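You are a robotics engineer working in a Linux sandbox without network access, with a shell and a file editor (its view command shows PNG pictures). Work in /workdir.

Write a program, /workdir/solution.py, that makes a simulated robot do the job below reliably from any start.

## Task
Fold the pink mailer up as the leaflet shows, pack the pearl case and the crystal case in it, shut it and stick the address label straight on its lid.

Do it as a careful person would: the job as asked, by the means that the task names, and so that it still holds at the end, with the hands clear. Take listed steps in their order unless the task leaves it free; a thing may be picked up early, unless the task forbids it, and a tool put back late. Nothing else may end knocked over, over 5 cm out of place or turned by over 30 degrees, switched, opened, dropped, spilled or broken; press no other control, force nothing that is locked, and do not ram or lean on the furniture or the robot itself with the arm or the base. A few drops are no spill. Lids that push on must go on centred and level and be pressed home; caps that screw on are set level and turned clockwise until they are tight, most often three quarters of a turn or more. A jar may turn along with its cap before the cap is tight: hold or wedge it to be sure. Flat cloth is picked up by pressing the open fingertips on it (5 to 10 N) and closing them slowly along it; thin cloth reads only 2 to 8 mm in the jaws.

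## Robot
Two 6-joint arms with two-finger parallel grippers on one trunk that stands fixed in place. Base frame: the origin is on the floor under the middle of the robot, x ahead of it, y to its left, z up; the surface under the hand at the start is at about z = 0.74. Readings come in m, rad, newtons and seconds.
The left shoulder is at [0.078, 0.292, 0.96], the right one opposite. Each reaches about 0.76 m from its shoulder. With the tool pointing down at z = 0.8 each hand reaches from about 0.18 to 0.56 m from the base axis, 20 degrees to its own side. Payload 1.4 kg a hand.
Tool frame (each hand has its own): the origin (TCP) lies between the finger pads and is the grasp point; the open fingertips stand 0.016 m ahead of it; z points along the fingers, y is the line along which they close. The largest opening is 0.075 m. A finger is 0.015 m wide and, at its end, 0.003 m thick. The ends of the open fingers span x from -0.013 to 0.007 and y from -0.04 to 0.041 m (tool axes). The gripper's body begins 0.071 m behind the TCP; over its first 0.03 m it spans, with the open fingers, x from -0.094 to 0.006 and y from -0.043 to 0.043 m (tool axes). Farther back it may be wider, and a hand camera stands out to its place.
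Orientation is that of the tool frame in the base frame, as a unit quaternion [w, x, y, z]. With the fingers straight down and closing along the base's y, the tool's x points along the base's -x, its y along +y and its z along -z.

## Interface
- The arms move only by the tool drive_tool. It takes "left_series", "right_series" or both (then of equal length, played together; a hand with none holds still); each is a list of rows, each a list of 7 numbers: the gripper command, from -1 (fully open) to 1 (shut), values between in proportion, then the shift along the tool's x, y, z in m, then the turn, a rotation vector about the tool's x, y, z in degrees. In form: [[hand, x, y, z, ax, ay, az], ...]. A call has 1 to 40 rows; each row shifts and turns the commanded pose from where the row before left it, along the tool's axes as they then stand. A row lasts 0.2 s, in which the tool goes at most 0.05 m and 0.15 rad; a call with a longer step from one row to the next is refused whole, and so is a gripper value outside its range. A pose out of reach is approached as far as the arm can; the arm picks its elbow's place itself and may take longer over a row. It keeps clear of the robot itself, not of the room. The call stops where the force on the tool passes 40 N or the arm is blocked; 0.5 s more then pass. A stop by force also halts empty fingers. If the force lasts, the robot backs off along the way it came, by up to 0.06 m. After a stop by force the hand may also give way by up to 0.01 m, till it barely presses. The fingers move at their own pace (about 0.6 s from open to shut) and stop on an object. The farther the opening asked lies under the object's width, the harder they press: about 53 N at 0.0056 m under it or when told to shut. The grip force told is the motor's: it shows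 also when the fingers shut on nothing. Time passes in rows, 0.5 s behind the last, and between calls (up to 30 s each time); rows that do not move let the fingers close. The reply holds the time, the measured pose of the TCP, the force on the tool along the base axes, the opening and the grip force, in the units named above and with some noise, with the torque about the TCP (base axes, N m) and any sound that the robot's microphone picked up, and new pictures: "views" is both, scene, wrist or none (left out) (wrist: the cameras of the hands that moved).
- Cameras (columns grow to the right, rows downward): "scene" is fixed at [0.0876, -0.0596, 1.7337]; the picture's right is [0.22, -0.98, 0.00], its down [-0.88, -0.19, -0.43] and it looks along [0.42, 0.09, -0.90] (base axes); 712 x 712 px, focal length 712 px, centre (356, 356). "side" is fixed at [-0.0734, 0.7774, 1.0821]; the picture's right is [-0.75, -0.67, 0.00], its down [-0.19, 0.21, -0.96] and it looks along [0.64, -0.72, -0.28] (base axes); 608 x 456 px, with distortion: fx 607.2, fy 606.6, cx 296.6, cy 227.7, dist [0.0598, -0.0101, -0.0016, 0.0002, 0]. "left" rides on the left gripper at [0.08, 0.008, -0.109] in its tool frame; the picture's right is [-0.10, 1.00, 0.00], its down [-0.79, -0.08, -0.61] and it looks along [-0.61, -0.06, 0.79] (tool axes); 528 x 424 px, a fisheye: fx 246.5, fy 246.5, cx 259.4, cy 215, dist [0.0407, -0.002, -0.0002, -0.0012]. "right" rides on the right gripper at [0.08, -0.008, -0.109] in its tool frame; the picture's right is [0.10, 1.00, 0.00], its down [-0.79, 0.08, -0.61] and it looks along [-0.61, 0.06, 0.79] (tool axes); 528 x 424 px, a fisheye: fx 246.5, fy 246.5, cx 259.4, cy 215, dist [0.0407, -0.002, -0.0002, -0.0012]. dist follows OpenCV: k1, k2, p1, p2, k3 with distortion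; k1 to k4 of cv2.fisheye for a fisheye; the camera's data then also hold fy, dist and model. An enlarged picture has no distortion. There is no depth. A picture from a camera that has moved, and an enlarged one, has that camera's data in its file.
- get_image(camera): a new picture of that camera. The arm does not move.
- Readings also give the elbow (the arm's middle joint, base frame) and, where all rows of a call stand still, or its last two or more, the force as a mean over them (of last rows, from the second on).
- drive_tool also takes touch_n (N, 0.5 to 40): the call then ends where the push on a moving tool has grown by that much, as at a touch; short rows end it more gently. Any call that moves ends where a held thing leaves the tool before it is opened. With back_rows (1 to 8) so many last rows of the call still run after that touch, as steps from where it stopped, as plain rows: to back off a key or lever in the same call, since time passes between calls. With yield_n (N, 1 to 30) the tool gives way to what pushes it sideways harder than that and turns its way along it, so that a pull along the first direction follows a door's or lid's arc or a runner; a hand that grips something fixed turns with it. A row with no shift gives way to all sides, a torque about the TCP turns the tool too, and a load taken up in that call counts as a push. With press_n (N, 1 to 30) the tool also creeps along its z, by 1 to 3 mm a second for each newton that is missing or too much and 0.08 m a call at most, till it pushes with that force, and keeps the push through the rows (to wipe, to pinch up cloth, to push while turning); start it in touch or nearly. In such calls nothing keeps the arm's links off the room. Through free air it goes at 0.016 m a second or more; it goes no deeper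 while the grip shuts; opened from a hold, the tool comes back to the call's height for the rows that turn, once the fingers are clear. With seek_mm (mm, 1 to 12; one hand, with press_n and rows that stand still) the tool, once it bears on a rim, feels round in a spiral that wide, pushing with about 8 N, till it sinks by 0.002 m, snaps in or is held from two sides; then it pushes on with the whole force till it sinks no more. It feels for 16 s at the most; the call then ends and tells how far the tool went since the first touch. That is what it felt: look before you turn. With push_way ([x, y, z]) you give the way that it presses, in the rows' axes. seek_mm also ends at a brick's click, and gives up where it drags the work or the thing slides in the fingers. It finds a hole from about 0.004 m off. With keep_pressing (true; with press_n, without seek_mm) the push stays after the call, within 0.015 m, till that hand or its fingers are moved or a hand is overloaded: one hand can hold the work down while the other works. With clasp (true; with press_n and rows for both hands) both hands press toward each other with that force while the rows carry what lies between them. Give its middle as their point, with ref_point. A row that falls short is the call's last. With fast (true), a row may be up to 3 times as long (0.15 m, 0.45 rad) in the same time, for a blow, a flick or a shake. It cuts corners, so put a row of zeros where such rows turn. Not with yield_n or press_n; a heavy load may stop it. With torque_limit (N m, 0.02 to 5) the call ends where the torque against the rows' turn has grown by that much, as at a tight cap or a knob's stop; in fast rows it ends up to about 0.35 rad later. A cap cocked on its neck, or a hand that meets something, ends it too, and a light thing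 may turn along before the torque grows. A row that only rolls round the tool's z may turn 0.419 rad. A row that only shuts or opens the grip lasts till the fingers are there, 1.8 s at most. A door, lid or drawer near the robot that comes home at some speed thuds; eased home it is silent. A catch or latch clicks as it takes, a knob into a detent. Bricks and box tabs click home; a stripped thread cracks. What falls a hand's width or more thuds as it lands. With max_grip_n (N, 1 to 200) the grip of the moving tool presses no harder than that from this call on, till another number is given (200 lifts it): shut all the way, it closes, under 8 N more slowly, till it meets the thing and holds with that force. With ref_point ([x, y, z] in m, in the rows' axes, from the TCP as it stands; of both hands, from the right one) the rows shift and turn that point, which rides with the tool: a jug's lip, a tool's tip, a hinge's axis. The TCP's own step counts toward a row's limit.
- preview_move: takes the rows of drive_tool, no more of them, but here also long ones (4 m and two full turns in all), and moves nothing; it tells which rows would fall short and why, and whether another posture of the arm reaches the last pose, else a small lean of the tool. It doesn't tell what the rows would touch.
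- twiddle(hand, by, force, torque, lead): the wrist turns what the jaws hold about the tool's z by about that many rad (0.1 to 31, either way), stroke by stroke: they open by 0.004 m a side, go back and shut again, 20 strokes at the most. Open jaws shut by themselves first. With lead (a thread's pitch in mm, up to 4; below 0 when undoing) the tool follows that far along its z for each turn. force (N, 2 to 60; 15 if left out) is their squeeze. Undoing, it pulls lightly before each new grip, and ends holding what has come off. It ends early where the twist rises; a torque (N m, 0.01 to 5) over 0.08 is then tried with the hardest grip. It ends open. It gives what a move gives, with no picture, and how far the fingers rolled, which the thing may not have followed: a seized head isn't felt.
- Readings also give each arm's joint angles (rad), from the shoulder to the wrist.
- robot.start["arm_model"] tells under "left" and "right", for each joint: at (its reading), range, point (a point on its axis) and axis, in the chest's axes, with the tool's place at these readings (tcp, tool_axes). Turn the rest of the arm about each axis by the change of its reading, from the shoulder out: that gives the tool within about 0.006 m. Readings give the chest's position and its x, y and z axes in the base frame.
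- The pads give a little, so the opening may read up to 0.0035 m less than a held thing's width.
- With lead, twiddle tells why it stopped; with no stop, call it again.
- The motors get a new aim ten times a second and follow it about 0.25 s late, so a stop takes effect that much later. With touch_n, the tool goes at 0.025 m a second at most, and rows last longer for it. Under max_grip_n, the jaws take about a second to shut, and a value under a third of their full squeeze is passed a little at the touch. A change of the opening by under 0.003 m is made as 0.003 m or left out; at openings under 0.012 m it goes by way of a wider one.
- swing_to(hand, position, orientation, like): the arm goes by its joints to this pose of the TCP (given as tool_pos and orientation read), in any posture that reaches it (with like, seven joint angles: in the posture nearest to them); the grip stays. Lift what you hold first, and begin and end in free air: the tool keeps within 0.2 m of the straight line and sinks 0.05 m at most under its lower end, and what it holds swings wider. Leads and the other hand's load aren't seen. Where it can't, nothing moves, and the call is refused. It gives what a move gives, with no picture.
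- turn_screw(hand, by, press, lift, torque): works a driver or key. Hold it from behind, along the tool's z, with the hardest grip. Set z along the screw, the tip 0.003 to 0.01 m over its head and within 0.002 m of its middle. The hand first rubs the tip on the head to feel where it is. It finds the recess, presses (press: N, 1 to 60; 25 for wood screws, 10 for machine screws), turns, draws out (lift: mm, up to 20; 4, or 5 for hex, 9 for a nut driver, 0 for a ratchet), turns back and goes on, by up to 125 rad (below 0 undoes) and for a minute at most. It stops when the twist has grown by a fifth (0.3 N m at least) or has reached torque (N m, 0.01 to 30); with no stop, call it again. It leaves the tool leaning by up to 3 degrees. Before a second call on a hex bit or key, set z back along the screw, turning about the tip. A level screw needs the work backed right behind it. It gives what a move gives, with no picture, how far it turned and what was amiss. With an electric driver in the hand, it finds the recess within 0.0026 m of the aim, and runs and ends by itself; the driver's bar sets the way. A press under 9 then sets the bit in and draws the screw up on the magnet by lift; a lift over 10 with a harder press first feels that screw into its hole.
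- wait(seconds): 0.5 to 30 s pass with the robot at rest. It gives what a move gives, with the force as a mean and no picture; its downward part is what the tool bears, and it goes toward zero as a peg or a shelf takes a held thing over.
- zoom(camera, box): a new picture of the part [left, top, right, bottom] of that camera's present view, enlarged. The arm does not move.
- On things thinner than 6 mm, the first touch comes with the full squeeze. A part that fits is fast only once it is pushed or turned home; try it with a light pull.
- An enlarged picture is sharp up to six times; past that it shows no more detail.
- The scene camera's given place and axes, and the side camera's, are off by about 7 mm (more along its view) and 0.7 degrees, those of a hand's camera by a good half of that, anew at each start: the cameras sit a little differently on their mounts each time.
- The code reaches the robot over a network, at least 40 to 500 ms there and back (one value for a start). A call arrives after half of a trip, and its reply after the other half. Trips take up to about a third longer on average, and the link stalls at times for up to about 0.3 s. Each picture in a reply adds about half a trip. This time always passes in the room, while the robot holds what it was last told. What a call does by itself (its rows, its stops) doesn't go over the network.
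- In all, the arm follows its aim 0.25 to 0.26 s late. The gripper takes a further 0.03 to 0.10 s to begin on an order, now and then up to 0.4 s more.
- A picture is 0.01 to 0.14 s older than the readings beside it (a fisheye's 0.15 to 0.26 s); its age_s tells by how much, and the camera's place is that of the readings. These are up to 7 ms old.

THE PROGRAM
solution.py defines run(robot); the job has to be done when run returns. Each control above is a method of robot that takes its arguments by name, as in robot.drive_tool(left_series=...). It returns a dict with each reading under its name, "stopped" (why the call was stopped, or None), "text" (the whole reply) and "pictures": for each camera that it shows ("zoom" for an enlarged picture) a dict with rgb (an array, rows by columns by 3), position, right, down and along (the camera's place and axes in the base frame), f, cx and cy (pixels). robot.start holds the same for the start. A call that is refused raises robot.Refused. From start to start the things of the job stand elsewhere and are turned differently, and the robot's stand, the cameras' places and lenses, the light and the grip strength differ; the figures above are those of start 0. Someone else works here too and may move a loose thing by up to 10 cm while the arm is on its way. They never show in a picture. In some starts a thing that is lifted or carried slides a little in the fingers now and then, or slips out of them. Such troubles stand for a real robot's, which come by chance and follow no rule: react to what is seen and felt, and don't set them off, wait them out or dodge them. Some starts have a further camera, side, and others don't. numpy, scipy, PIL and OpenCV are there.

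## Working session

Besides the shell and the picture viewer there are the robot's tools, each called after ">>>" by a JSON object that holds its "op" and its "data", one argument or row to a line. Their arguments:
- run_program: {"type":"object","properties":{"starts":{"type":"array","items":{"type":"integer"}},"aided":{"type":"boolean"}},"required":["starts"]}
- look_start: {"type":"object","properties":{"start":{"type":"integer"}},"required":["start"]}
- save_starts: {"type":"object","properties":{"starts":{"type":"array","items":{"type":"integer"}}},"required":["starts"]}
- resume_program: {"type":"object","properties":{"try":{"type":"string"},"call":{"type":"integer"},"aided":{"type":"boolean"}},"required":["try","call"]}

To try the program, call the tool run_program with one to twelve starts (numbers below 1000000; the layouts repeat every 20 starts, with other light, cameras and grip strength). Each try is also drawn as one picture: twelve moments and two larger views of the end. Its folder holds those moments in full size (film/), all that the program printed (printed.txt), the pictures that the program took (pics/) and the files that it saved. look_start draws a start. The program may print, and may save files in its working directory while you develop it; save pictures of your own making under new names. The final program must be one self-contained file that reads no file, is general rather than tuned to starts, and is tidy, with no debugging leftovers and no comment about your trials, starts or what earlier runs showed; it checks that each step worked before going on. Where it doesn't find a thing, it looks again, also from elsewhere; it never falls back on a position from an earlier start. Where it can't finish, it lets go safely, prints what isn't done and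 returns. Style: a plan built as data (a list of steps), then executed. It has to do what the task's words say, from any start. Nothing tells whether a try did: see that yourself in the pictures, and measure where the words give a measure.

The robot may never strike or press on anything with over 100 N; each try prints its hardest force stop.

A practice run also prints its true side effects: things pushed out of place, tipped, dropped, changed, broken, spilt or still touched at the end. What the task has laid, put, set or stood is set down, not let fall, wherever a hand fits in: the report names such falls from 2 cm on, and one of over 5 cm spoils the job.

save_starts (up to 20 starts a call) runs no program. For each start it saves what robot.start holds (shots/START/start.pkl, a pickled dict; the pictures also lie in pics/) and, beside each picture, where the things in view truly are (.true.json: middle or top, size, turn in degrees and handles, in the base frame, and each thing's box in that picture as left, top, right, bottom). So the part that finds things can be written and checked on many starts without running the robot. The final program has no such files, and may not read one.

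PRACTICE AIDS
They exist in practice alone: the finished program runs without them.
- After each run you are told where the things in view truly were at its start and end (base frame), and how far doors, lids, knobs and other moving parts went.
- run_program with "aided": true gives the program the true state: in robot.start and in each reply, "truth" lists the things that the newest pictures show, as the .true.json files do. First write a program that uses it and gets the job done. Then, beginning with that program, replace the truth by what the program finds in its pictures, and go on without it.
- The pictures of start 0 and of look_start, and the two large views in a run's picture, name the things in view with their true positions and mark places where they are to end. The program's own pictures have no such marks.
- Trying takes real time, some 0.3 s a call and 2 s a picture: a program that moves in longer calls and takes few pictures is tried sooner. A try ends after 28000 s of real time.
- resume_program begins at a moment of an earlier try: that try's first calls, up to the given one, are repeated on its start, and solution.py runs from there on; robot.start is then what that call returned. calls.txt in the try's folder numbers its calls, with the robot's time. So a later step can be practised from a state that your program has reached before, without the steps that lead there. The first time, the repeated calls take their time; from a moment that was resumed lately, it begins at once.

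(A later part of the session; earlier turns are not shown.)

```bash
cd /workdir/dev; sed -n 300,620p p_job.py; cat y_dev.py; cat x_lock.py; cat bld
```

```text
                return
            poses = np.vstack([stations, here])
            far = np.abs(np.c_[poses[:, :2] - here[:2], poses[:, 1], wrap(poses[:, 2] + 90)]) @ [0.02, 0.02, 0.03, 0.0002]
            rating = self.rating(aims, poses, blocks.values())
            if not self.busy and (rating - far).max() < 0.75 * AMPLE - far.min():
                rating = np.maximum(rating, self.rating(aims, poses) - 0.25 * AMPLE)
            goal = poses[np.argmax(rating - far)]
            log('  room', here.round(3), '->', goal.round(3), f'rating {rating[np.argmax(rating - far)] * 1000:.0f}')
            if self.rating(aims, goal[None])[0] < 0:
                break
            route = self.route(goal)
            swept = np.vstack([in_room(route, card_points(self.angles)).reshape(-1, 3)] + [
                hull(in_room(goal, tips), placed(goal)[1] @ axes, gaps).reshape(-1, 3) for part in aims for tips, axes, gaps in part.values()])
            crowding = [name for name, block in blocks.items() if from_blocks([block], swept).min() < 0.012]
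            if crowding and not self.busy:
                self.stow(crowding, swept)
                self.look()
                continue
            self.shift(route)
            self.look()
            if differing(self.poses['mailer'], here) < 0.004:
                stations = stations[differing(stations, goal) > 0.025]
        raise Trouble('there is no room to work on the mailer')

    def shift(self, route):
        """Take the mailer along the route, or along its first part: by its front wall if that stands free."""
        if self.busy:
            return self.tow(route)
        reach = {hand: np.cumprod(self.slack(rehearse(take_front(hand)), route) > 0).sum() for hand in HANDS}
        hand, shut = max(reach, key=reach.get), self.angles['lid'] > 45
        if shut or self.angles['front'] < 70 or reach[hand] < 3:
            return self.drag('mailer', route, card_points(self.angles) + CARD / 2 * UP, 0.0545 if shut else CARD)
        self.perform(take_front(hand))
        self.tow(route[:reach[hand]])
        self.perform(release_front(hand))

    def tow(self, route):
        """Lead the mailer along the route with the hand that holds it."""
        (hand, grip), = self.busy.items()
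        self.go(hand, [moved(grip._replace(push=FREE), pose) for pose in route] + [moved(grip, route[-1])], step=0.008, rest=2)
        self.poses['mailer'] = route[-1]

    def strokes(self, name, route, points, height):
        """For each hand, ways to bear on a thing's level top while it goes along the route: (steps that work, tips, axes)."""
        top = cKDTree(points[np.abs(points[:, 2] - height) < 0.003, :2])
        off = cKDTree(AROUND[top.query(AROUND)[0] > 0.007])
        raised = cKDTree(np.vstack([points[points[:, 2] > height + 0.004], UP]))
        spots = top.data[np.unique((top.data / 0.025).round(), axis=0, return_index=True)[1]]
        way = [np.c_[spots, np.full(len(spots), height)]]
        for a, b in zip(route, route[1:]):
            way.append(way[-1] + (in_room(b, way[-1]) - in_room(a, way[-1])) @ placed(b)[1] * (1 / FOLLOWING - 1))
        tips, (origins, turns) = in_room(route, way), placed(route)
        gone = np.linalg.norm(tips - tips[0], axis=-1)
        footing = np.minimum(off.query(np.array(way)[..., :2])[0] - 0.014 - 0.1 * gone, 0.12 - gone)
        strokes = {hand: [] for hand in HANDS}
        for hand, (body, tilt, lean) in product(set(HANDS) - set(self.carried), BEARINGS):
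            axes = stance(SIGN[hand] * body, tilt, SIGN[hand] * lean)
            ends = tips + 0.005 * np.sin(np.radians(tilt)) * UP
            balls = (hull(ends, axes, 0.014) - origins[:, None, None]) @ turns[:, None]
            rooms = [self.leeway(hand, ends + over * UP, np.broadcast_to(axes, ends.shape + (3,)), 0.014, self.blocks(name).values())
                     for over in (0, 0.07)] + [footing, (raised.query(balls, distance_upper_bound=0.06)[0] - BALLS).min(-1) - 0.004]
            steps = np.cumprod(np.min(rooms, 0) > 0, 0).sum(0)
            strokes[hand] += [(count, ends[:, i], axes) for i, count in enumerate(steps) if count > 2]
        return strokes

    def drag(self, name, route, points, height):
        """Slide a thing along the first part of the route under the fingertips: of both hands if they can, for one cannot turn it."""
        strokes = self.strokes(name, route, points, height)
        teams = [(0.01 * one[0], {hand: one}) for hand in HANDS for one in strokes[hand]]
        teams += [(min(a[0], b[0]) + 25 * min(np.linalg.norm(a[1][0] - b[1][0]), 0.24), {'left': a, 'right': b})
                  for a in strokes['left'] for b in strokes['right'] if a[1][0, 1] > b[1][0, 1] + 0.09]
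        for _, team in sorted(teams, key=lambda team: -team[0]):
            count = min(steps for steps, _, _ in team.values())
            poses = {hand: (tips[:count], np.array([axes] * count), 0.014) for hand, (_, tips, axes) in team.items()}
            if len(team) == 1 or apart(self.rig.arms, poses).min() > APART:
                break
        else:
            raise Trouble(f'no hand can slide the {name}')
        log('  drag', name, count, 'of', len(route), [(h, t[0].round(2), a[0][:, 0].round(1)) for h, (t, a, _) in poses.items()])

        def over(hand, i, height, force=0, pull=0, rows=1):
            tips, axes, gap = poses[hand]
            return Aim(tips[i] + height * UP, axes[i], gap, push(pull * unit(tips[i] - tips[i - 1]) - force * UP), rows)

        for hand in team:
            self.swing(hand, over(hand, 0, 0.07))
        self.busy.update(dict.fromkeys(team))
        self.play({h: [over(h, 0, 0.005), over(h, 0, 0, rows=2), over(h, 0, 0, 5.5)] for h in team}, rest=1)
        self.play({h: [over(h, i, 0, 5.5, 3.3) for i in range(1, count)] for h in team}, step=0.012, rest=2)
        self.poses[name] = route[count - 1]
        self.play({h: [over(h, -1, 0, 3), over(h, -1, 0), over(h, -1, 0.07)] for h in team})
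        for hand in team:
            self.leave(hand, [])

    # ------------------------------------------------------------ moving the cases

    def ways_to_take(self, name, candidates):
        """Those of the grips by which the case can be taken, each with its leeway."""
        pose, blocks, card = self.poses[name][None], self.blocks(name).values(), self.card()
        rated = [(self.slack(rehearse(take(name, grip, 2)), pose, blocks, card)[0], grip) for grip in candidates]
        return [(min(room, AMPLE), grip) for room, grip in rated if room > 0]

    def carry(self, name, grip, goal, floor=0):
        """Take a case to the goal, or back to where it was if it cannot be set down there."""
        start = self.poses[name]
        try:
            self.perform(take(name, grip), name)
            self.poses[name] = goal
            self.perform(put(name, grip, floor), name)
        except Trouble:
            if grip.hand in self.carried and self.holds(grip.hand, grip.width / 1000):
                self.poses[name] = start
                self.play({grip.hand: [Aim(np.r_[self.rig.aim[grip.hand].tip[:2], TABLE + CARRY / 1000], push=FREE)]})
                self.perform(put(name, grip), name)
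            self.carried.clear()
            raise

    def stow(self, names, swept):
        """Set one of these cases down well away from the swept points, where it will be easy to pack."""
        self.locate(*names)
        away = cKDTree(swept[swept[:, 2] < TABLE + 0.06, :2]).query(SPOTS[:, :2])[0]
        for name in names:
            blocks, free = self.blocks(name).values(), self.bare(name)
            merit = np.minimum(away, 0.14) - 0.15 * np.linalg.norm(SPOTS[:, :2] - self.poses[name][:2], axis=1)
            spots = SPOTS[np.argsort(-np.where((free > 0.055) & (away > 0.055), merit, -1))[:30]]
            goals = (spots[:, None] + np.arange(0, 180, 20)[:, None] * UP).reshape(-1, 3)
            handy = np.max([self.slack(rehearse(take(name, grip)), goals, blocks) for grip in grips(name, [PACKING_LEAN])], 0)
            for _, grip in sorted(self.ways_to_take(name, grips(name, (20, 35, 5, 50, -15), True)), key=lambda way: -way[0]):
                both = np.concatenate([goals, goals + 180 * UP])
                room = np.minimum(self.slack(rehearse(put(name, grip)), both, blocks), np.tile(handy, 2))
                if room.max() > 0.005:
                    goal = both[np.argmax(np.minimum(room, AMPLE) - 0.0003 * np.tile(np.arange(len(goals)) // 9, 2))]
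                    log('  stow', name, self.poses[name].round(3), grip, goal.round(3))
                    return self.carry(name, grip, goal)
        self.fetch(names[0])

    def bare(self, name):
        """How much bare table there is round each spot, if this case is not counted."""
        places = SPOTS + TABLE * UP
        return np.min([on_map(self.room.top, places), self.room.clearance(places), from_blocks(self.blocks(name).values(), places) - 0.02], 0)

    def fetch(self, name):
        """Slide a case that no hand can take to the nearest spot where one can."""
        start, blocks, card = self.poses[name], self.blocks(name).values(), self.card()
        goals = SPOTS[(self.bare(name) > 0.045) & (card.query(SPOTS + TABLE * UP)[0] > 0.05)] + start * UP
        room = np.max([self.slack(rehearse(take(name, grip, 2)), goals, blocks, card) for grip in grips(name, (35, 5))], 0)
        goal = goals[np.argmax(np.minimum(room, AMPLE) - 0.15 * np.linalg.norm(goals - start, axis=1))]
        length, width, height = CASES[name]
        top = AROUND[(np.abs(AROUND) < [length / 2, width / 2]).all(1)]
        self.drag(name, np.linspace(start, goal, 12), np.c_[top, np.full(len(top), height)], height)


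# ---------------------------------------------------------------- the steps; each one checks that it has worked

def measure(job):
    job.poses['mailer'] = calibrate(job.rig)


def survey(job):
    views = job.locate('label', *CASES, least=3)
    job.room = Room(views, job.poses['mailer'], Block(feeder_pose(job.poses['label']), FEEDER))
    job.look()


def bend(job, wanted, moves, *arguments):
    """Make the moves unless the creases are at the wanted angles already: {crease: (least, usual, most)}."""
    def amiss():
        return [name for name, (least, _, most) in wanted.items() if not least <= job.angles[name] <= most]

    job.working = list(wanted)
    if amiss():
        job.make_room(moves(job, *arguments))
        job.perform(moves(job, *arguments))
        job.look({name: usual for name, (_, usual, _) in wanted.items()})
    for name in amiss():
        raise Trouble(f'the {name} stands at {job.angles[name]:.0f} degrees')


def lock(job, hand, moves):
    """Roll a side wall over and lock it."""
    job.working = ['back'] + [f'{hand} {name}' for name in ('outer', 'top', 'inner')]
    if job.kept or not latched(job, hand):
        job.make_room(moves(job))
        job.perform(moves(job))
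    job.look(dict.fromkeys(job.working, 89.7))
    job.expect(min(job.angles[name] for name in job.working) > 80, f'the {hand} wall has not locked')


def pack(job, name, place):
    """Take a case and set it down on the tray's floor, `place` mm right of the middle."""
    def in_tray(grip):
        return np.r_[in_room(job.poses['mailer'], [(place / 1000, 0.004, 0)])[0, :2], job.poses['mailer'][2] + 90 - grip.body]

    for _ in range(5):
        job.locate(name)
        corners = in_room(job.poses[name], [(x, y, 0) for x in (-0.5, 0.5) for y in (-0.5, 0.5)] * np.array(CASES[name]))
        if from_blocks([Block(job.poses['mailer'], TRAY_FLOOR, -0.01)], corners).max() < 0:
            return job.packed.add(name)
        job.make_room([go('left', *[aim((place, 4, z), pointing(0, PACKING_LEAN, 180), 55) for z in (7, CARRY)])])
        ways = [(min(room, job.slack(rehearse(put(name, grip, 1.6)), in_tray(grip)[None])[0]), grip)
                for room, grip in job.ways_to_take(name, grips(name, [PACKING_LEAN]))]
        room, grip = max(ways, default=(0, None))
        log('  pack', name, room, grip)
        if room > 0:
            job.carry(name, grip, in_tray(grip), 1.6)
        else:
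            job.stow([name], job.card().data)
        job.look()
    raise Trouble(f'the {name} is not in the mailer')


def peel_label(job):
    job.locate('label')
    job.room.feeder = Block(feeder_pose(job.poses['label']), np.subtract(FEEDER, 0.014))     # now the fingers have to come close to it
    for pinch in PINCHES:
        if job.slack(rehearse(peel(pinch)), job.poses['label'][None])[0] > 0 and job.rating(rehearse(stick(pinch)), STATIONS).max() > 0.005:
            break
    else:
        raise Trouble('no hand can reach the label')
    log('  pinch', pinch)
    job.pinch = pinch
    job.make_room(stick(pinch))
    job.perform(peel(pinch), 'label')
    job.busy.clear()
    job.withdraw(pinch.hand)
    views = [job.rig.see(name) for name in (pinch.hand, *job.rig.fixed)]
    share = borne_out(views, label_edges(views, job.poses['label'], FEEDER[2]), OF_LABEL, 0.002)
    log('  note left on feeder', round(share, 2))
    if share > 0.5:
        job.carried.clear()
        raise Trouble('the label is still on its feeder')


def label_on_lid(job):
    """Where on the lid the label lies (mm)."""
    views, (origin, axes) = job.look(), placed(job.poses['mailer'])
    pose, share = fit_label(views, np.r_[(origin + axes @ np.r_[LABEL_AT, 0] / 1000)[:2], job.poses['mailer'][2]], LID_TOP / 1000)
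    log_case(job, views, 'label', (pose, share))
    if share < 0.4:
        raise Trouble('the label is not on the lid')
    return 1000 * (axes.T @ (placed(pose)[0] - origin))[:2]


def stick_label(job):
    if job.carried:
        job.make_room(stick(job.pinch))
        job.perform(stick(job.pinch))
    label_on_lid(job)


def smooth_label(job):
    middle = label_on_lid(job)
    job.make_room(smooth('left', middle))
    job.perform(smooth('left', middle))
    label_on_lid(job)


# ---------------------------------------------------------------- the plan

PLAN = [('measure the arms against the mailer', measure),
        ('look round', survey),
        *[(f'loosen the {h} inner wall', bend, {f'{h} inner': (13, 19, 180)}, flip, h, f'{h} inner', 0, 0, 42) for h in HANDS],
        *[step for h in HANDS for step in (
            (f'lift the {h} back ear', bend, {f'{h} back ear': (6.5, 10, 180)}, flip, h, f'{h} back ear', 72, 0, 33),
            (f'fold the {h} back ear', bend, {f'{h} back ear': (88, 98, 125)}, sweep, h, f'{h} back ear', 74, 0, 25, 0, 163,
             (-SIDE[h] * 45, -20), pointing(0, 15, SIDE[h] * 90), 1.2))],
        ('lift the front wall', bend, {'front': (11, 18, 180)}, flip, 'left', 'front', -70, -90, 35),
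        ('raise the front wall', bend, {'front': (81, 89, 98)}, sweep, 'left', 'front', -66, -90, 1, 75, 159, (55, 0), pointing(0, 32, -90), 3.5),
        *[(f'fold the {h} front ear', bend, {f'{h} front ear': (86, 98, 135)}, fold_front_ear, h) for h in HANDS[::-1]],
        ('lift the back wall', bend, {'back': (24, 35, 95)}, lift_back),
        ('lock the left side wall', lock, 'left', lock_left),
        ('lock the right side wall', lock, 'right', lock_right),
        ('pack the crystal case', pack, 'crystal case', 30),
        ('pack the pearl case', pack, 'pearl case', -30),
        *[(f'fold the {h} wing', bend, {f'{h} wing': (83, 91, 100)}, fold_wing, h) for h in HANDS[::-1]],
        ('fold the tuck flap', bend, {'tuck': (52, 62, 130)}, fold_tuck),
        ('shut the lid', bend, {'lid': (85, 90, 95)}, shut),
        ('peel the label off its feeder', peel_label),
        ('lay the label on the lid', stick_label),
        ('press the label on', smooth_label)]
TRIES = 6


def attempt(job, step, *arguments):
    """Carry a step out, afresh after each trouble. Returns the last trouble, or None if the step is done."""
    job.working, job.rig.barred = [], {hand: [] for hand in HANDS}
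    for count in range(TRIES):
        try:
            if count and job.room:
                job.recover()
                job.look({name: job.angles[name] for name in job.working})
            return step(job, *arguments)
        except Trouble as trouble:
            log('  TROUBLE', trouble)
            last = trouble
    return last


def let_go(job):
    """Leave everything lying, with the hands clear."""
    job.kept = None
    job.recover()
    if job.carried:
        job.perform(put_back(job.pinch), 'label')


def run(robot):
    job = Job(robot)
    for done, (name, *step) in enumerate(PLAN):
        trouble = attempt(job, *step)
        if trouble:
            print(f'Could not {name}: {trouble}. Not done: ' + '; '.join(name for name, *_ in PLAN[done:]) + '.')
            attempt(job, let_go)
            return
    print('The mailer is folded, packed, shut and labelled.')

# ================================================================ dev harness
import pickle, os, traceback, sys, base64, zlib, time
np.set_printoptions(precision=4,suppress=True,linewidth=220)
_LOG=[None]; _P=[None]; DRY=globals().get('DRY'); VERB=[1]
def log(*a):
    if _LOG[0] is None: _LOG[0]=open('log.txt','a')
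    print(f'[{_P[0].n if _P[0] else 0}]',*a,file=_LOG[0],flush=True)
def pname(n): return n.replace('pink mailer ','').replace(' wall top',' top').replace(' wall','').replace('lid wing','wing').replace(' flap','').replace('pink ','')
class Proxy:
    def __init__(s,r,n=0): s.r=r; s.n=n; s.start=r.start; s.Refused=r.Refused; s.T={}; s.seen={}; s.eat(r.start)
    def eat(s,rep):
        for t in rep.get('truth',[]): s.T[pname(t['name'])]=t; s.seen[pname(t['name'])]=s.n
    def __getattr__(s,k):
        f=getattr(s.r,k)
        def g(**kw):
            s.n+=1; rep=f(**kw); s.eat(rep)
            extra=[l for l in rep['text'].split('\n') if l and not l.startswith(('left_','right_','time','chest','left joints','right joints','stops so far'))]
            if k=='drive_tool' and (extra or rep['stopped']): log('  !!',str(extra)[:200])
            return rep
        return g
def short(n): return ''.join(w[0] for w in n.split()) if n!='tuck' else 'tk'
def tpose(n): t=_P[0].T[n]; return np.array([*t['centre'][:2],t['yaw']],float)
def tang(since): return {n:t['now'] for n,t in _P[0].T.items() if 'now' in t and _P[0].seen[n]>=since}
def fa(A): return ' '.join(f'{short(n)}={a:.0f}' for n,a in sorted(A.items()) if abs(a)>1.5)
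def both(job,tag=''):
    if 'mailer' not in job.poses: return
    o,a=placed(job.poses['mailer']); m=_P[0].T.get('mailer'); out=[]; f=lambda v,n=0:','.join(f'{x:.{n}f}' for x in v)
    for h in [h for h in job.busy if job.busy[h]]:
        p,R=job.rig.where(h); out.append(f"{h[0].upper()} {f(a.T@(p-o)*1000)} e {f(a.T@(p-job.rig.aim[h].tip)*1000)} F {f(a.T@job.rig.force(h),1)} g{job.rig.gap(h)*1000:.0f}")
    ap=apart(job.rig.arms,{h:job.rig.aim[h][:3] for h in HANDS})
    log('    .',tag,' | '.join(out),f'apart {ap*1000:.0f}' if ap<0.03 else '','|',m and f"box {f(a.T@(np.array(m['centre'])-o)*1000)} {wrap(m['yaw']-job.poses['mailer'][2]):.0f} t{m['tilt']}",fa({n:a for n,a in tang(_P[0].n-1).items() if abs(a-SHOWN.get(n,0))>1.5 and not SHOWN.update({n:a})}))
_go=Job.go; SHOWN={}
def go_(s,h,aims,**k):
    try: _go(s,h,aims,**k)
    finally: both(s,h[0])
Job.go=go_
_see=Rig.see
def see_(s,name,*a,**k):
    v=_see(s,name,*a,**k)
    if v: v.call=_P[0].n; v.name=name
    return v
Rig.see=see_
def meta(v): return {k:x for k,x in v.__dict__.items() if k in('position','axes','focal','centre','model','dist','size','call','name')}
def record(kind,job,views,**more):
    A=tang(min([v.call for v in views]+[_P[0].n]))
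    pickle.dump(dict(kind=kind,views=[meta(v) for v in views],pose=job.poses['mailer'],angles=dict(job.angles),tangles=A,truth={n:t for n,t in _P[0].T.items() if 'now' not in t},busy=list(job.busy),step=STEP[0],**more),open('looks.pkl','ab')); return A
def terr(n,p,per=360):
    n={'label':'address label'}.get(n,n)
    if n not in _P[0].T or p is None: return '?'
    e=p-tpose(n); return f'{e[0]*1000:.0f},{e[1]*1000:.0f},{wrap(e[2],per):.1f}'
def log_look(s,views,bent,pose,A,q):
    T=record('look',s,views,bent=bent); d=pose-s.poses['mailer']
    log('  look',f'{pose[0]*1000:.0f},{pose[1]*1000:.0f},{pose[2]:.0f} d{d[0]*1000:.0f},{d[1]*1000:.0f},{d[2]:.0f} e{terr("mailer",pose)} q{q:.2f}',' '.join(f"{short(n)}={A[n]:.0f}"+(f"/{T[n]:.0f}" if abs(A[n]-T.get(n,A[n]))>2.5 else '') for n in A if n in bent or abs(A[n]-T.get(n,A[n]))>4 or abs(A[n]-s.angles[n])>6))
def log_glance(s,h,name,view,shift,q):
    record('glance',s,[view],name=name,at=s.poses[name],tip=s.rig.aim[h].tip)
    log('  g'+h[0].upper(),','.join(f'{x:.1f}' for x in placed(s.poses[name])[1].T@shift*1000),f'q{q:.2f}')
def log_locate(s,views,name,pose,q):
    record('locate',s,views,name=name); log('  at',name[:5],f'n{len(views)} e{terr(name,pose,360 if name=="label" else 180)} q{q:.2f}')
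def log_case(s,views,name,fit):
    record('case',s,views,name=name,at=fit[0]); o,a=placed(s.poses['mailer']); p=a.T@(placed(fit[0])[0]-o)*1000
    log('  in',name[:5],f'{p[0]:.0f},{p[1]:.0f},{wrap(fit[0][2]-s.poses["mailer"][2],180):.1f} e{terr(name,fit[0],180)} q{fit[1]:.2f}')
def log_way(h,room,best):
    if room.min()<min(0.002,room[0]-0.002,room[-1]-0.002): log('  note way',h[0],f'{room.min()*1000:.0f} at {room.argmin()}/{len(room)} ends {room[0]*1000:.0f} {room[-1]*1000:.0f} b{best}')
def dump(job,i):
    r=job.rig.robot; job.rig.robot=None
    d=job.__dict__|{'pinch':job.pinch and tuple(job.pinch),'busy':{h:tuple(a) for h,a in job.busy.items()},'room':job.room and {k:(tuple(v) if k=='feeder' else (v*1000).clip(-120,120).round().astype(np.int8)) for k,v in job.room.__dict__.items()},'rig':job.rig.__dict__|{'barred':0,'arms':{h:a.__dict__ for h,a in job.rig.arms.items()},'aim':{h:tuple(a) for h,a in job.rig.aim.items()},'lenses':{k:{a:b for a,b in v.__dict__.items() if a!='colours'}|{'rgb':None} for k,v in job.rig.lenses.items()}}}
    pickle.dump((d,i,r.n,r.T),open(f'ck_{i:02d}.pkl','wb')); job.rig.robot=r
def make(cls,d): o=cls.__new__(cls); o.__dict__.update(d); return o
def restore(d,robot):
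    job=make(Job,d);  job.kept=d.get('kept','left' if d['busy'] else None); job.pinch=job.pinch and Pinch(*job.pinch); job.rig=make(Rig,d['rig']|{'barred':{h:[] for h in HANDS}}); job.rig.arms={h:make(Arm,{'shoulder':a['foot']}|a) for h,a in d['rig']['arms'].items()}; job.rig.robot=robot
    job.rig.aim={h:Aim(*a) for h,a in job.rig.aim.items()}; job.busy={h:Aim(*a) for h,a in job.busy.items()}; job.rig.lenses={k:make(View,v) for k,v in job.rig.lenses.items()}
    job.room=d['room'] and make(Room,{k:(Block(*v) if k=='feeder' else v/1000.) for k,v in d['room'].items()}); return job
STEP=[0]
def run(robot):
    first=0
    if RESUME:
        d,first,n,T=pickle.loads(zlib.decompress(base64.b64decode(RESUME))); _P[0]=robot=Proxy(robot,n); robot.seen=dict.fromkeys(T,0)|robot.seen; robot.T=T|robot.T; job=restore(d,robot)
    else:
        _P[0]=robot=Proxy(robot); job=Job(robot)
    try:
        for i,(name,fn,*args) in enumerate(PLAN):
            if i<first: continue
            if i>=STOP: break
            STEP[0]=i; log('=== step',i,name,f'cpu {time.process_time():.0f}'); ok=not attempt(job,fn,*args)
            if not ok: log('GIVEN UP'); attempt(job,let_go); return
            dump(job,i+1)
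        log('END OK')
    except Exception:
        t=traceback.format_exc().split('\n'); log('Traceback',' < '.join(l.strip()[18:].split(', ',1)[-1] for l in t[::-1] if l.startswith('  File'))[:190],t[-2])

_both=both
def both(job,tag=''):
    A=tang(0); s='left' if STEP[0]==13 else 'right'
    if STEP[0] not in (13,14) or A.get(s+' outer',0)<80: return _both(job,tag)
    o,a=placed(job.poses['mailer']); m=_P[0].T['mailer']; f=lambda v,n=0:','.join(f'{x:.{n}f}' for x in v)
    p,R=job.rig.where(s)
    log('   .',f"{f(a.T@(p-o)*1000,1)} e {f(a.T@(p-job.rig.aim[s].tip)*1000,1)} r {f(np.degrees(a.T@rotvec(R@job.rig.aim[s].axes.T)),1)} F {f(a.T@job.rig.force(s))} g{job.rig.gap(s)*1000:.0f} box {f(a.T@(np.array(m['centre'])-o)*1000,1)} {wrap(m['yaw']-job.poses['mailer'][2]):.1f}",
        f"o {A[s+' outer']:.1f} t {A[s+' top']:.1f} i {A[s+' inner']:.1f} sum {A[s+' top']+A[s+' inner']:.1f} ears {A[s+' front ear']:.1f} {A[s+' back ear']:.1f} f {A['front']:.1f} b {A['back']:.1f}")
#!/usr/bin/env python3
"""bld [-r RUN STEP] [-s STOP] extra.py ... : build dev solution from parts ([a-x]_*.py) + extras; prints the resume call"""
import sys,glob,os,pickle,base64,zlib,py_compile,re
os.chdir('/workdir/dev'); a=sys.argv[1:]; res='None'; stop=99
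while a and a[0] in('-r','-s'):
    if a[0]=='-r':
        run=glob.glob('/workdir/runs/'+a[1]+'*')[0]; raw=open(f'{run}/ck_{int(a[2]):02d}.pkl','rb').read(); res=repr(base64.b64encode(zlib.compress(raw)).decode())
        print('resume: try',os.path.basename(run),'call',pickle.loads(raw)[2]); a=a[3:]
    else: stop=int(a[1]); a=a[2:]
parts=[f for f in sorted(glob.glob('[a-s]_*.py'))]
src=''.join(open(f).read() for f in parts+['y_dev.py']+a)+f'\nSTOP={stop}\nRESUME={res}\n'
compile(src,'solution.py','exec'); open('/workdir/solution.py','w').write(src); print('built',len(src))
```

>>> {"op": "run_program", "data": {
  "starts": [31,32,38,22,24,30],
  "aided": true
}}

```text
start 31: the program ran to its end; ended at 1767 s after 818 calls; force stops 0; side effects: none; picture: runs/083_start31/film.png
truly, at the start (base frame, m): pink mailer middle [0.295, 0.009, 0.741], turned -109.0 degrees; pearl case middle [0.511, 0.131, 0.748], turned 86.0 degrees; pink mailer inside top [0.299, 0.008, 0.742], turned -109.0 degrees; crystal case middle [0.341, 0.292, 0.748], turned -116.0 degrees; address label middle [0.339, -0.295, 0.815], turned -78.0 degrees; pink mailer left outer wall middle [0.334, 0.122, 0.741], turned to -0.0 degrees (shut 90.0, open 0.0); pink mailer left wall top middle [0.344, 0.151, 0.741], turned to 0.0 degrees (shut 90.0, open 0.0); pink mailer left front ear middle [0.258, 0.14, 0.741], turned to -0.0 degrees (shut 90.0, open 0.0); pink mailer left inner wall middle [0.353, 0.179, 0.741], turned to 0.0 degrees (shut 90.0, open 0.0); pink mailer left back ear middle [0.405, 0.09, 0.741], turned to 0.0 degrees (shut 90.0, open 0.0); pink mailer front wall middle [0.22, 0.035, 0.741], turned to 0.0 degrees (shut 90.0, open 0.0); pink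 mailer right outer wall middle [0.257, -0.104, 0.741], turned to -0.0 degrees (shut 90.0, open 0.0); pink mailer right wall top middle [0.247, -0.132, 0.741], turned to 0.0 degrees (shut 90.0, open 0.0); pink mailer right front ear middle [0.185, -0.072, 0.741], turned to -0.0 degrees (shut 90.0, open 0.0); pink mailer back wall middle [0.371, -0.016, 0.741], turned to -0.0 degrees (shut 90.0, open 0.0); pink mailer right inner wall middle [0.238, -0.16, 0.741], turned to 0.0 degrees (shut 90.0, open 0.0)
truly, at the end (base frame, m): pink mailer middle [0.472, 0.02, 0.741], turned -109.0 degrees; pearl case middle [0.503, 0.324, 0.748], turned -1.0 degrees; pink mailer inside top [0.476, 0.019, 0.742], turned -109.0 degrees; crystal case middle [0.327, 0.399, 0.748], turned -139.0 degrees; address label middle [0.339, -0.295, 0.815], turned -78.0 degrees; label feeder middle [0.381, -0.286, 0.777], turned -78.0 degrees; pink mailer right inner wall middle [0.414, -0.147, 0.752], turned to 21.2 degrees (shut 90.0, open 0.0); pink mailer right lid wing middle [0.551, -0.116, 0.824], turned to -1.3 degrees (shut 90.0, open 0.0); pink mailer right wall top middle [0.423, -0.121, 0.742], turned to 0.1 degrees (shut 90.0, open 0.0); pink mailer right back ear middle [0.489, -0.088, 0.775], turned to 70.4 degrees (shut 90.0, open 0.0); pink mailer right outer wall middle [0.433, -0.093, 0.742], turned to 0.5 degrees (shut 90.0, open 0.0); pink mailer right front ear middle [0.412, -0.051, 0.77], turned to 97.3 degrees (shut 90.0, open 0.0); pink mailer left front ear middle [0.47, 0.117, 0.77], turned to 85.4 degrees (shut 90.0, open 0.0); pink mailer left wall top middle [0.513, 0.139, 0.787], turned to 39.7 degrees (shut 90.0, open 0.0); pink mailer left inner wall middle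 [0.505, 0.115, 0.798], turned to 70.3 degrees (shut 90.0, open 0.0); pink mailer left outer wall middle [0.508, 0.123, 0.763], turned to 51.6 degrees (shut 90.0, open 0.0)
truly, parts that move: pink mailer left outer wall turns from 90 (shut) to 0 (open) degrees: -0 at the start, -0.1 to 91.2 on the way, 51.6 at the end; pink mailer left wall top turns from 90 (shut) to 0 (open) degrees: 0 at the start, -0.9 to 72.8 on the way, 39.7 at the end; pink mailer left front ear turns from 90 (shut) to 0 (open) degrees: -0 at the start, -22 to 161.6 on the way, 85.4 at the end; pink mailer left inner wall turns from 90 (shut) to 0 (open) degrees: 0 at the start, -0.1 to 132.1 on the way, 70.3 at the end; pink mailer left back ear turns from 90 (shut) to 0 (open) degrees: 0 at the start, 0 to 155.3 on the way, 89.5 at the end; pink mailer front wall turns from 90 (shut) to 0 (open) degrees: 0 at the start, 0 to 145.3 on the way, 82.5 at the end; pink mailer right outer wall turns from 90 (shut) to 0 (open) degrees: -0 at the start, -0.2 to 1.8 on the way, 0.5 at the end; pink mailer right wall top turns from 90 (shut) to 0 (open) degrees: 0 at the start, -1 to 3.5 on the way, 0.1 at the end

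start 32: the program ran to its end; ended at 2242 s after 968 calls; force stops 0; side effects: none; picture: runs/083_start32/film.png
truly, at the start (base frame, m): pink mailer middle [0.276, -0.058, 0.741], turned -56.0 degrees; pearl case middle [0.292, 0.278, 0.748], turned 12.0 degrees; pink mailer inside top [0.279, -0.055, 0.742], turned -56.0 degrees; crystal case middle [0.473, 0.263, 0.748], turned -92.0 degrees; address label middle [0.37, -0.357, 0.815], turned -61.0 degrees; pink mailer right outer wall middle [0.343, -0.156, 0.741], turned to -0.0 degrees (shut 90.0, open 0.0); pink mailer right wall top middle [0.36, -0.181, 0.741], turned to 0.0 degrees (shut 90.0, open 0.0); pink mailer right front ear middle [0.274, -0.194, 0.741], turned to -0.0 degrees (shut 90.0, open 0.0); pink mailer right back ear middle [0.403, -0.106, 0.741], turned to 0.0 degrees (shut 90.0, open 0.0); pink mailer right inner wall middle [0.376, -0.206, 0.741], turned to 0.0 degrees (shut 90.0, open 0.0); pink mailer front wall middle [0.21, -0.102, 0.741], turned to 0.0 degrees (shut 90.0, open 0.0); pink mailer back wall middle [0.341, -0.013, 0.741], turned to -0.0 degrees (shut 90.0, open 0.0); pink mailer left lid wing middle [0.349, 0.116, 0.741], turned to 0.0 degrees (shut 90.0, open 0.0); pink mailer left back ear middle [0.277, 0.079, 0.741], turned to 0.0 degrees (shut 90.0, open 0.0); pink mailer right lid wing middle [0.464, -0.053, 0.741], turned to 0.0 degrees (shut 90.0, open 0.0); pink mailer lid middle [0.406, 0.031, 0.741], turned to -0.0 degrees (shut 90.0, open 0.0)
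truly, at the end (base frame, m): pink mailer middle [0.346, 0.002, 0.741], turned -86.0 degrees; pink mailer inside top [0.35, 0.002, 0.742], turned -86.0 degrees; address label middle [0.343, -0.023, 0.795], turned -87.0 degrees; label feeder middle [0.408, -0.336, 0.777], turned -61.0 degrees; pink mailer left wall top middle [0.34, 0.091, 0.796], turned to 86.8 degrees (shut 90.0, open 0.0); pink mailer right wall top middle [0.352, -0.088, 0.796], turned to 82.5 degrees (shut 90.0, open 0.0); pink mailer left outer wall middle [0.34, 0.094, 0.769], turned to 89.5 degrees (shut 90.0, open 0.0); pink mailer left lid wing middle [0.341, 0.084, 0.774], turned to 90.8 degrees (shut 90.0, open 0.0); pink mailer left front ear middle [0.31, 0.089, 0.767], turned to 89.5 degrees (shut 90.0, open 0.0); pink mailer left inner wall middle [0.34, 0.088, 0.769], turned to 92.4 degrees (shut 90.0, open 0.0); pink mailer right outer wall middle [0.352, -0.09, 0.769], turned to 89.5 degrees (shut 90.0, open 0.0); pink mailer right back ear middle [0.381, -0.086, 0.767], turned to 89.5 degrees (shut 90.0, open 0.0); pink mailer right lid wing middle [0.351, -0.081, 0.774], turned to 89.3 degrees (shut 90.0, open 0.0); pink mailer right inner wall middle [0.352, -0.084, 0.77], turned to 96.7 degrees (shut 90.0, open 0.0); pink mailer lid middle [0.346, 0.002, 0.794], turned to 91.3 degrees (shut 90.0, open 0.0); pink mailer front wall middle [0.294, -0.002, 0.768], turned to 89.3 degrees (shut 90.0, open 0.0)
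truly, parts that move: pink mailer right outer wall turns from 90 (shut) to 0 (open) degrees: -0 at the start, -0.1 to 90.6 on the way, 89.5 at the end; pink mailer right wall top turns from 90 (shut) to 0 (open) degrees: 0 at the start, -1.6 to 84.6 on the way, 82.5 at the end; pink mailer right front ear turns from 90 (shut) to 0 (open) degrees: -0 at the start, -19.5 to 162.8 on the way, 89.5 at the end; pink mailer right back ear turns from 90 (shut) to 0 (open) degrees: 0 at the start, 0 to 155.7 on the way, 89.5 at the end; pink mailer right inner wall turns from 90 (shut) to 0 (open) degrees: 0 at the start, 0 to 139.3 on the way, 96.7 at the end; pink mailer front wall turns from 90 (shut) to 0 (open) degrees: 0 at the start, 0 to 144.4 on the way, 89.3 at the end; pink mailer back wall turns from 90 (shut) to 0 (open) degrees: -0 at the start, -0.3 to 91.4 on the way, 91.1 at the end; pink mailer left lid wing turns from 90 (shut) to 0 (open) degrees: 0 at the start, 0 to 153.4 on the way, 90.8 at the end

start 38: the program ran to its end; ended at 1675 s after 830 calls; force stops 0; side effects: none; picture: runs/083_start38/film.png
truly, at the start (base frame, m): pink mailer middle [0.31, -0.054, 0.741], turned -102.0 degrees; pearl case middle [0.466, 0.116, 0.748], turned -131.0 degrees; pink mailer inside top [0.314, -0.055, 0.742], turned -102.0 degrees; crystal case middle [0.332, 0.282, 0.748], turned 11.0 degrees; address label middle [0.497, -0.24, 0.815], turned -108.0 degrees; pink mailer left inner wall middle [0.347, 0.121, 0.741], turned to 0.0 degrees (shut 90.0, open 0.0); pink mailer left wall top middle [0.341, 0.092, 0.741], turned to 0.0 degrees (shut 90.0, open 0.0); pink mailer left outer wall middle [0.335, 0.062, 0.741],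 turned to -0.0 degrees (shut 90.0, open 0.0); pink mailer left front ear middle [0.257, 0.071, 0.741], turned to -0.0 degrees (shut 90.0, open 0.0); pink mailer right outer wall middle [0.285, -0.171, 0.741], turned to -0.0 degrees (shut 90.0, open 0.0); pink mailer right back ear middle [0.363, -0.18, 0.741], turned to 0.0 degrees (shut 90.0, open 0.0); pink mailer right wall top middle [0.279, -0.201, 0.741], turned to 0.0 degrees (shut 90.0, open 0.0); pink mailer left back ear middle [0.41, 0.039, 0.741], turned to 0.0 degrees (shut 90.0, open 0.0); pink mailer back wall middle [0.388, -0.071, 0.741], turned to -0.0 degrees (shut 90.0, open 0.0); pink mailer right front ear middle [0.211, -0.148, 0.741], turned to -0.0 degrees (shut 90.0, open 0.0); pink mailer right inner wall middle [0.273, -0.23, 0.741], turned to 0.0 degrees (shut 90.0, open 0.0)
truly, at the end (base frame, m): pink mailer middle [0.446, 0.024, 0.741], turned -128.0 degrees; pearl case middle [0.476, 0.276, 0.748], turned -180.0 degrees; pink mailer inside top [0.449, 0.021, 0.742], turned -128.0 degrees; crystal case middle [0.332, 0.282, 0.748], turned 11.0 degrees; address label middle [0.497, -0.24, 0.815], turned -108.0 degrees; pink mailer right lid wing middle [0.479, -0.133, 0.821], turned to -0.3 degrees (shut 90.0, open 0.0); pink mailer right back ear middle [0.427, -0.085, 0.775], turned to 71.5 degrees (shut 90.0, open 0.0); label feeder middle [0.538, -0.253, 0.777], turned -108.0 degrees; pink mailer right inner wall middle [0.335, -0.115, 0.751], turned to 20.7 degrees (shut 90.0, open 0.0); pink mailer tuck flap middle [0.581, -0.083, 0.876], turned to 0.0 degrees (shut 90.0, open 0.0); pink mailer right wall top middle [0.353, -0.093, 0.741], turned to -0.0 degrees (shut 90.0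, open 0.0); pink mailer lid middle [0.541, -0.052, 0.82], turned to -0.7 degrees (shut 90.0, open 0.0); pink mailer right outer wall middle [0.371, -0.07, 0.741], turned to 0.0 degrees (shut 90.0, open 0.0); pink mailer right front ear middle [0.361, -0.02, 0.773], turned to 95.7 degrees (shut 90.0, open 0.0); pink mailer left front ear middle [0.472, 0.119, 0.773], turned to 84.4 degrees (shut 90.0, open 0.0); pink mailer front wall middle [0.398, 0.061, 0.767], turned to 71.9 degrees (shut 90.0, open 0.0)
truly, parts that move: pink mailer left inner wall turns from 90 (shut) to 0 (open) degrees: 0 at the start, 0 to 133.1 on the way, 73.8 at the end; pink mailer left wall top turns from 90 (shut) to 0 (open) degrees: 0 at the start, -1.6 to 80.7 on the way, 32.5 at the end; pink mailer left outer wall turns from 90 (shut) to 0 (open) degrees: -0 at the start, -0.1 to 90.6 on the way, 52 at the end; pink mailer left front ear turns from 90 (shut) to 0 (open) degrees: -0 at the start, -20.4 to 161.1 on the way, 84.4 at the end; pink mailer right outer wall turns from 90 (shut) to 0 (open) degrees: -0 at the start, -0.2 to 3.5 on the way, 0 at the end; pink mailer right back ear turns from 90 (shut) to 0 (open) degrees: 0 at the start, 0 to 159.6 on the way, 71.5 at the end; pink mailer right wall top turns from 90 (shut) to 0 (open) degrees: 0 at the start, -1.2 to 1.2 on the way, -0 at the end; pink mailer left back ear turns from 90 (shut) to 0 (open) degrees: 0 at the start, 0 to 161.1 on the way, 89.4 at the end

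start 22: the program ran to its end; ended at 1473 s after 794 calls; force stops 1, the hardest at 40 N; side effects: none; picture: runs/083_start22/film.png
truly, at the start (base frame, m): pink mailer middle [0.278, -0.149, 0.741], turned -158.0 degrees; pearl case middle [0.35, 0.066, 0.748], turned -157.0 degrees; pink mailer inside top [0.279, -0.153, 0.742], turned -158.0 degrees; crystal case middle [0.565, 0.102, 0.748], turned -16.0 degrees; address label middle [0.141, -0.522, 0.815], turned -166.0 degrees; pink mailer front wall middle [0.248, -0.076, 0.741], turned to 0.0 degrees (shut 90.0, open 0.0); pink mailer left front ear middle [0.352, -0.034, 0.741], turned to -0.0 degrees (shut 90.0, open 0.0); pink mailer left outer wall middle [0.388, -0.104, 0.741], turned to -0.0 degrees (shut 90.0, open 0.0); pink mailer right front ear middle [0.145, -0.119, 0.741], turned to -0.0 degrees (shut 90.0, open 0.0); pink mailer left wall top middle [0.416, -0.092, 0.741], turned to 0.0 degrees (shut 90.0, open 0.0); pink mailer left inner wall middle [0.444, -0.081, 0.741], turned to 0.0 degrees (shut 90.0, open 0.0); pink mailer back wall middle [0.308, -0.223, 0.741], turned to -0.0 degrees (shut 90.0, open 0.0); pink mailer lid middle [0.337, -0.295, 0.741], turned to -0.0 degrees (shut 90.0, open 0.0); pink mailer right outer wall middle [0.167, -0.194, 0.741], turned to -0.0 degrees (shut 90.0, open 0.0); pink mailer right lid wing middle [0.243, -0.335, 0.741], turned to 0.0 degrees (shut 90.0, open 0.0); pink mailer right back ear middle [0.204, -0.263, 0.741], turned to 0.0 degrees (shut 90.0, open 0.0)
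truly, at the end (base frame, m): pink mailer middle [0.357, -0.007, 0.741], turned -91.0 degrees; pink mailer inside top [0.361, -0.007, 0.742], turned -91.0 degrees; address label middle [0.141, -0.522, 0.815], turned -166.0 degrees; pink mailer right wall top middle [0.355, -0.097, 0.796], turned to 82.7 degrees (shut 90.0, open 0.0); pink mailer left wall top middle [0.359, 0.082, 0.796], turned to 82.7 degrees (shut 90.0, open 0.0); pink mailer right outer wall middle [0.355, -0.099, 0.769], turned to 89.5 degrees (shut 90.0, open 0.0); pink mailer right lid wing middle [0.355, -0.089, 0.774], turned to 90.2 degrees (shut 90.0, open 0.0); pink mailer right inner wall middle [0.355, -0.093, 0.77], turned to 96.5 degrees (shut 90.0, open 0.0); pink mailer right front ear middle [0.325, -0.096, 0.767], turned to 89.5 degrees (shut 90.0, open 0.0); pink mailer left outer wall middle [0.359, 0.085, 0.769], turned to 89.5 degrees (shut 90.0, open 0.0); pink mailer right back ear middle [0.384, -0.097, 0.766], turned to 89.5 degrees (shut 90.0, open 0.0); pink mailer left lid wing middle [0.359, 0.075, 0.774], turned to 89.9 degrees (shut 90.0, open 0.0); pink mailer left inner wall middle [0.359, 0.079, 0.77], turned to 96.5 degrees (shut 90.0, open 0.0); pink mailer lid middle [0.357, -0.007, 0.794], turned to 91.1 degrees (shut 90.0, open 0.0); pink mailer front wall middle [0.304, -0.006, 0.768], turned to 89.2 degrees (shut 90.0, open 0.0); pink mailer tuck flap middle [0.307, -0.006, 0.768], turned to 88.5 degrees (shut 90.0, open 0.0)
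truly, parts that move: pink mailer front wall turns from 90 (shut) to 0 (open) degrees: 0 at the start, 0 to 140.3 on the way, 89.2 at the end; pink mailer left front ear turns from 90 (shut) to 0 (open) degrees: -0 at the start, -8.9 to 161.1 on the way, 89.5 at the end; pink mailer left outer wall turns from 90 (shut) to 0 (open) degrees: -0 at the start, -0.2 to 90.5 on the way, 89.5 at the end; pink mailer right front ear turns from 90 (shut) to 0 (open) degrees: -0 at the start, -8.9 to 162 on the way, 89.5 at the end; pink mailer left wall top turns from 90 (shut) to 0 (open) degrees: 0 at the start, -1.2 to 84 on the way, 82.7 at the end; pink mailer left inner wall turns from 90 (shut) to 0 (open) degrees: 0 at the start, -0.1 to 130.3 on the way, 96.5 at the end; pink mailer back wall turns from 90 (shut) to 0 (open) degrees: -0 at the start, -0.3 to 91.4 on the way, 91.2 at the end; pink mailer lid turns from 90 (shut) to 0 (open) degrees: -0 at the start, -34.1 to 91.1 on the way, 91.1 at the end

start 24: the program ran to its end; ended at 1531 s after 778 calls; force stops 0; side effects: none; picture: runs/083_start24/film.png
truly, at the start (base frame, m): pink mailer middle [0.337, 0.062, 0.741], turned -176.0 degrees; pearl case middle [0.447, 0.237, 0.748], turned -33.0 degrees; pink mailer inside top [0.338, 0.058, 0.742], turned -176.0 degrees; crystal case middle [0.293, 0.25, 0.748], turned -67.0 degrees; address label middle [0.241, -0.32, 0.815], turned -83.0 degrees; pink mailer right lid wing middle [0.247, -0.104, 0.741], turned to 0.0 degrees (shut 90.0, open 0.0); pink mailer right back ear middle [0.232, -0.024, 0.741], turned to 0.0 degrees (shut 90.0, open 0.0); pink mailer lid middle [0.349, -0.095, 0.741], turned to -0.0 degrees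 (shut 90.0, open 0.0); pink mailer back wall middle [0.343, -0.017, 0.741], turned to -0.0 degrees (shut 90.0, open 0.0); pink mailer right outer wall middle [0.218, 0.054, 0.741], turned to -0.0 degrees (shut 90.0, open 0.0); pink mailer tuck flap middle [0.354, -0.169, 0.741], turned to -0.0 degrees (shut 90.0, open 0.0); pink mailer right wall top middle [0.188, 0.051, 0.741], turned to 0.0 degrees (shut 90.0, open 0.0); pink mailer right inner wall middle [0.159, 0.049, 0.741], turned to 0.0 degrees (shut 90.0, open 0.0); pink mailer front wall middle [0.332, 0.141, 0.741], turned to 0.0 degrees (shut 90.0, open 0.0); pink mailer left lid wing middle [0.451, -0.089, 0.741], turned to 0.0 degrees (shut 90.0, open 0.0); pink mailer left front ear middle [0.443, 0.148, 0.741], turned to -0.0 degrees (shut 90.0, open 0.0)
truly, at the end (base frame, m): pink mailer middle [0.43, 0.025, 0.753], turned -121.0 degrees; pearl case middle [0.499, 0.35, 0.748], turned -99.0 degrees; pink mailer inside top [0.434, 0.023, 0.753], turned -121.0 degrees; crystal case middle [0.292, 0.275, 0.748], turned -76.0 degrees; address label middle [0.241, -0.32, 0.815], turned -83.0 degrees; pink mailer right lid wing middle [0.499, -0.135, 0.797], turned to -1.1 degrees (shut 90.0, open 0.0); pink mailer right inner wall middle [0.34, -0.128, 0.762], turned to 19.3 degrees (shut 90.0, open 0.0); label feeder middle [0.284, -0.315, 0.777], turned -83.0 degrees; pink mailer right back ear middle [0.432, -0.087, 0.774], turned to 74.2 degrees (shut 90.0, open 0.0); pink mailer right wall top middle [0.353, -0.103, 0.753], turned to -0.0 degrees (shut 90.0, open 0.0); pink mailer right outer wall middle [0.369, -0.077, 0.753], turned to 0.6 degrees (shut 90.0, open 0.0); pink mailer right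 front ear middle [0.363, -0.036, 0.788], turned to 94.0 degrees (shut 90.0, open 0.0); pink mailer left front ear middle [0.455, 0.117, 0.788], turned to 85.7 degrees (shut 90.0, open 0.0); pink mailer left inner wall middle [0.494, 0.105, 0.81], turned to 69.5 degrees (shut 90.0, open 0.0); pink mailer tuck flap middle [0.606, -0.081, 0.833], turned to 0.2 degrees (shut 90.0, open 0.0); pink mailer left wall top middle [0.504, 0.128, 0.797], turned to 36.6 degrees (shut 90.0, open 0.0)
truly, parts that move: pink mailer right lid wing turns from 90 (shut) to 0 (open) degrees: 0 at the start, -1.4 to 0.5 on the way, -1.1 at the end; pink mailer right back ear turns from 90 (shut) to 0 (open) degrees: 0 at the start, 0 to 155.6 on the way, 74.2 at the end; pink mailer lid turns from 90 (shut) to 0 (open) degrees: -0 at the start, -7.7 to 0.1 on the way, -5.9 at the end; pink mailer back wall turns from 90 (shut) to 0 (open) degrees: -0 at the start, -0.3 to 92.3 on the way, 47.5 at the end; pink mailer right outer wall turns from 90 (shut) to 0 (open) degrees: -0 at the start, -0.2 to 2.6 on the way, 0.6 at the end; pink mailer tuck flap turns from 90 (shut) to 0 (open) degrees: -0 at the start, -0 to 0.5 on the way, 0.2 at the end; pink mailer right wall top turns from 90 (shut) to 0 (open) degrees: 0 at the start, -1.8 to 0.4 on the way, -0 at the end; pink mailer right inner wall turns from 90 (shut) to 0 (open) degrees: 0 at the start, 0 to 45.2 on the way, 19.3 at the end

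start 30: the program ran to its end; ended at 1921 s after 1043 calls; force stops 1, the hardest at 40 N; side effects: parcel label is still touched; picture: runs/083_start30/film.png
truly, at the start (base frame, m): pink mailer middle [0.218, -0.041, 0.741], turned -108.0 degrees; pearl case middle [0.41, 0.276, 0.748], turned -79.0 degrees; pink mailer inside top [0.222, -0.042, 0.742], turned -108.0 degrees; crystal case middle [0.423, 0.144, 0.748], turned 33.0 degrees; address label middle [0.294, -0.4, 0.815], turned -73.0 degrees; pink mailer right lid wing middle [0.338, -0.187, 0.741], turned to 0.0 degrees (shut 90.0, open 0.0); pink mailer left inner wall middle [0.273, 0.13, 0.741], turned to 0.0 degrees (shut 90.0, open 0.0); pink mailer left wall top middle [0.264, 0.102, 0.741], turned to 0.0 degrees (shut 90.0, open 0.0); pink mailer left outer wall middle [0.254, 0.073, 0.741], turned to -0.0 degrees (shut 90.0, open 0.0); pink mailer right back ear middle [0.258, -0.171, 0.741], turned to 0.0 degrees (shut 90.0, open 0.0); pink mailer left back ear middle [0.326, 0.042, 0.741], turned to 0.0 degrees (shut 90.0, open 0.0); pink mailer lid middle [0.368, -0.089, 0.741], turned to -0.0 degrees (shut 90.0, open 0.0); pink mailer tuck flap middle [0.439, -0.112, 0.741], turned to -0.0 degrees (shut 90.0, open 0.0); pink mailer back wall middle [0.294, -0.065, 0.741], turned to -0.0 degrees (shut 90.0, open 0.0); pink mailer left front ear middle [0.178, 0.09, 0.741], turned to -0.0 degrees (shut 90.0, open 0.0); pink mailer left lid wing middle [0.4, 0.008, 0.741], turned to 0.0 degrees (shut 90.0, open 0.0)
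truly, at the end (base frame, m): pink mailer middle [0.416, 0.01, 0.741], turned -69.0 degrees; address label middle [0.32, -0.198, 0.959], turned 111.0 degrees; pink mailer left wall top middle [0.385, 0.094, 0.796], turned to 84.2 degrees (shut 90.0, open 0.0); pink mailer left front ear middle [0.357, 0.084, 0.767], turned to 89.5 degrees (shut 90.0, open 0.0); pink mailer left lid wing middle [0.387, 0.088, 0.774], turned to 89.5 degrees (shut 90.0, open 0.0); pink mailer left outer wall middle [0.384, 0.097, 0.769], turned to 89.5 degrees (shut 90.0, open 0.0); pink mailer left inner wall middle [0.386, 0.091, 0.77], turned to 95.0 degrees (shut 90.0, open 0.0); pink mailer left back ear middle [0.412, 0.104, 0.767], turned to 89.5 degrees (shut 90.0, open 0.0); pink mailer right wall top middle [0.447, -0.073, 0.796], turned to 83.0 degrees (shut 90.0, open 0.0); pink mailer right front ear middle [0.419, -0.084, 0.767], turned to 89.5 degrees (shut 90.0, open 0.0); pink mailer lid middle [0.416, 0.011, 0.794], turned to 91.5 degrees (shut 90.0, open 0.0); pink mailer right lid wing middle [0.445, -0.066, 0.774], turned to 91.6 degrees (shut 90.0, open 0.0); pink mailer front wall middle [0.367, -0.008, 0.768], turned to 89.4 degrees (shut 90.0, open 0.0); pink mailer right inner wall middle [0.446, -0.07, 0.77], turned to 96.2 degrees (shut 90.0, open 0.0); pink mailer right outer wall middle [0.448, -0.076, 0.769], turned to 89.5 degrees (shut 90.0, open 0.0); pink mailer tuck flap middle [0.369, -0.007, 0.767], turned to 88.0 degrees (shut 90.0, open 0.0)
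truly, parts that move: pink mailer right lid wing turns from 90 (shut) to 0 (open) degrees: 0 at the start, -1.2 to 154.8 on the way, 91.6 at the end; pink mailer left inner wall turns from 90 (shut) to 0 (open) degrees: 0 at the start, 0 to 133.7 on the way, 95 at the end; pink mailer left wall top turns from 90 (shut) to 0 (open) degrees: 0 at the start, -1 to 85.6 on the way, 84.2 at the end; pink mailer left outer wall turns from 90 (shut) to 0 (open) degrees: -0 at the start, -0.1 to 90.6 on the way, 89.5 at the end; pink mailer right back ear turns from 90 (shut) to 0 (open) degrees: 0 at the start, 0 to 159.4 on the way, 89.5 at the end; pink mailer left back ear turns from 90 (shut) to 0 (open) degrees: 0 at the start, 0 to 159.4 on the way, 89.5 at the end; pink mailer lid turns from 90 (shut) to 0 (open) degrees: -0 at the start, -25.6 to 91.5 on the way, 91.5 at the end; pink mailer tuck flap turns from 90 (shut) to 0 (open) degrees: -0 at the start, -0 to 123.1 on the way, 88 at the end
```

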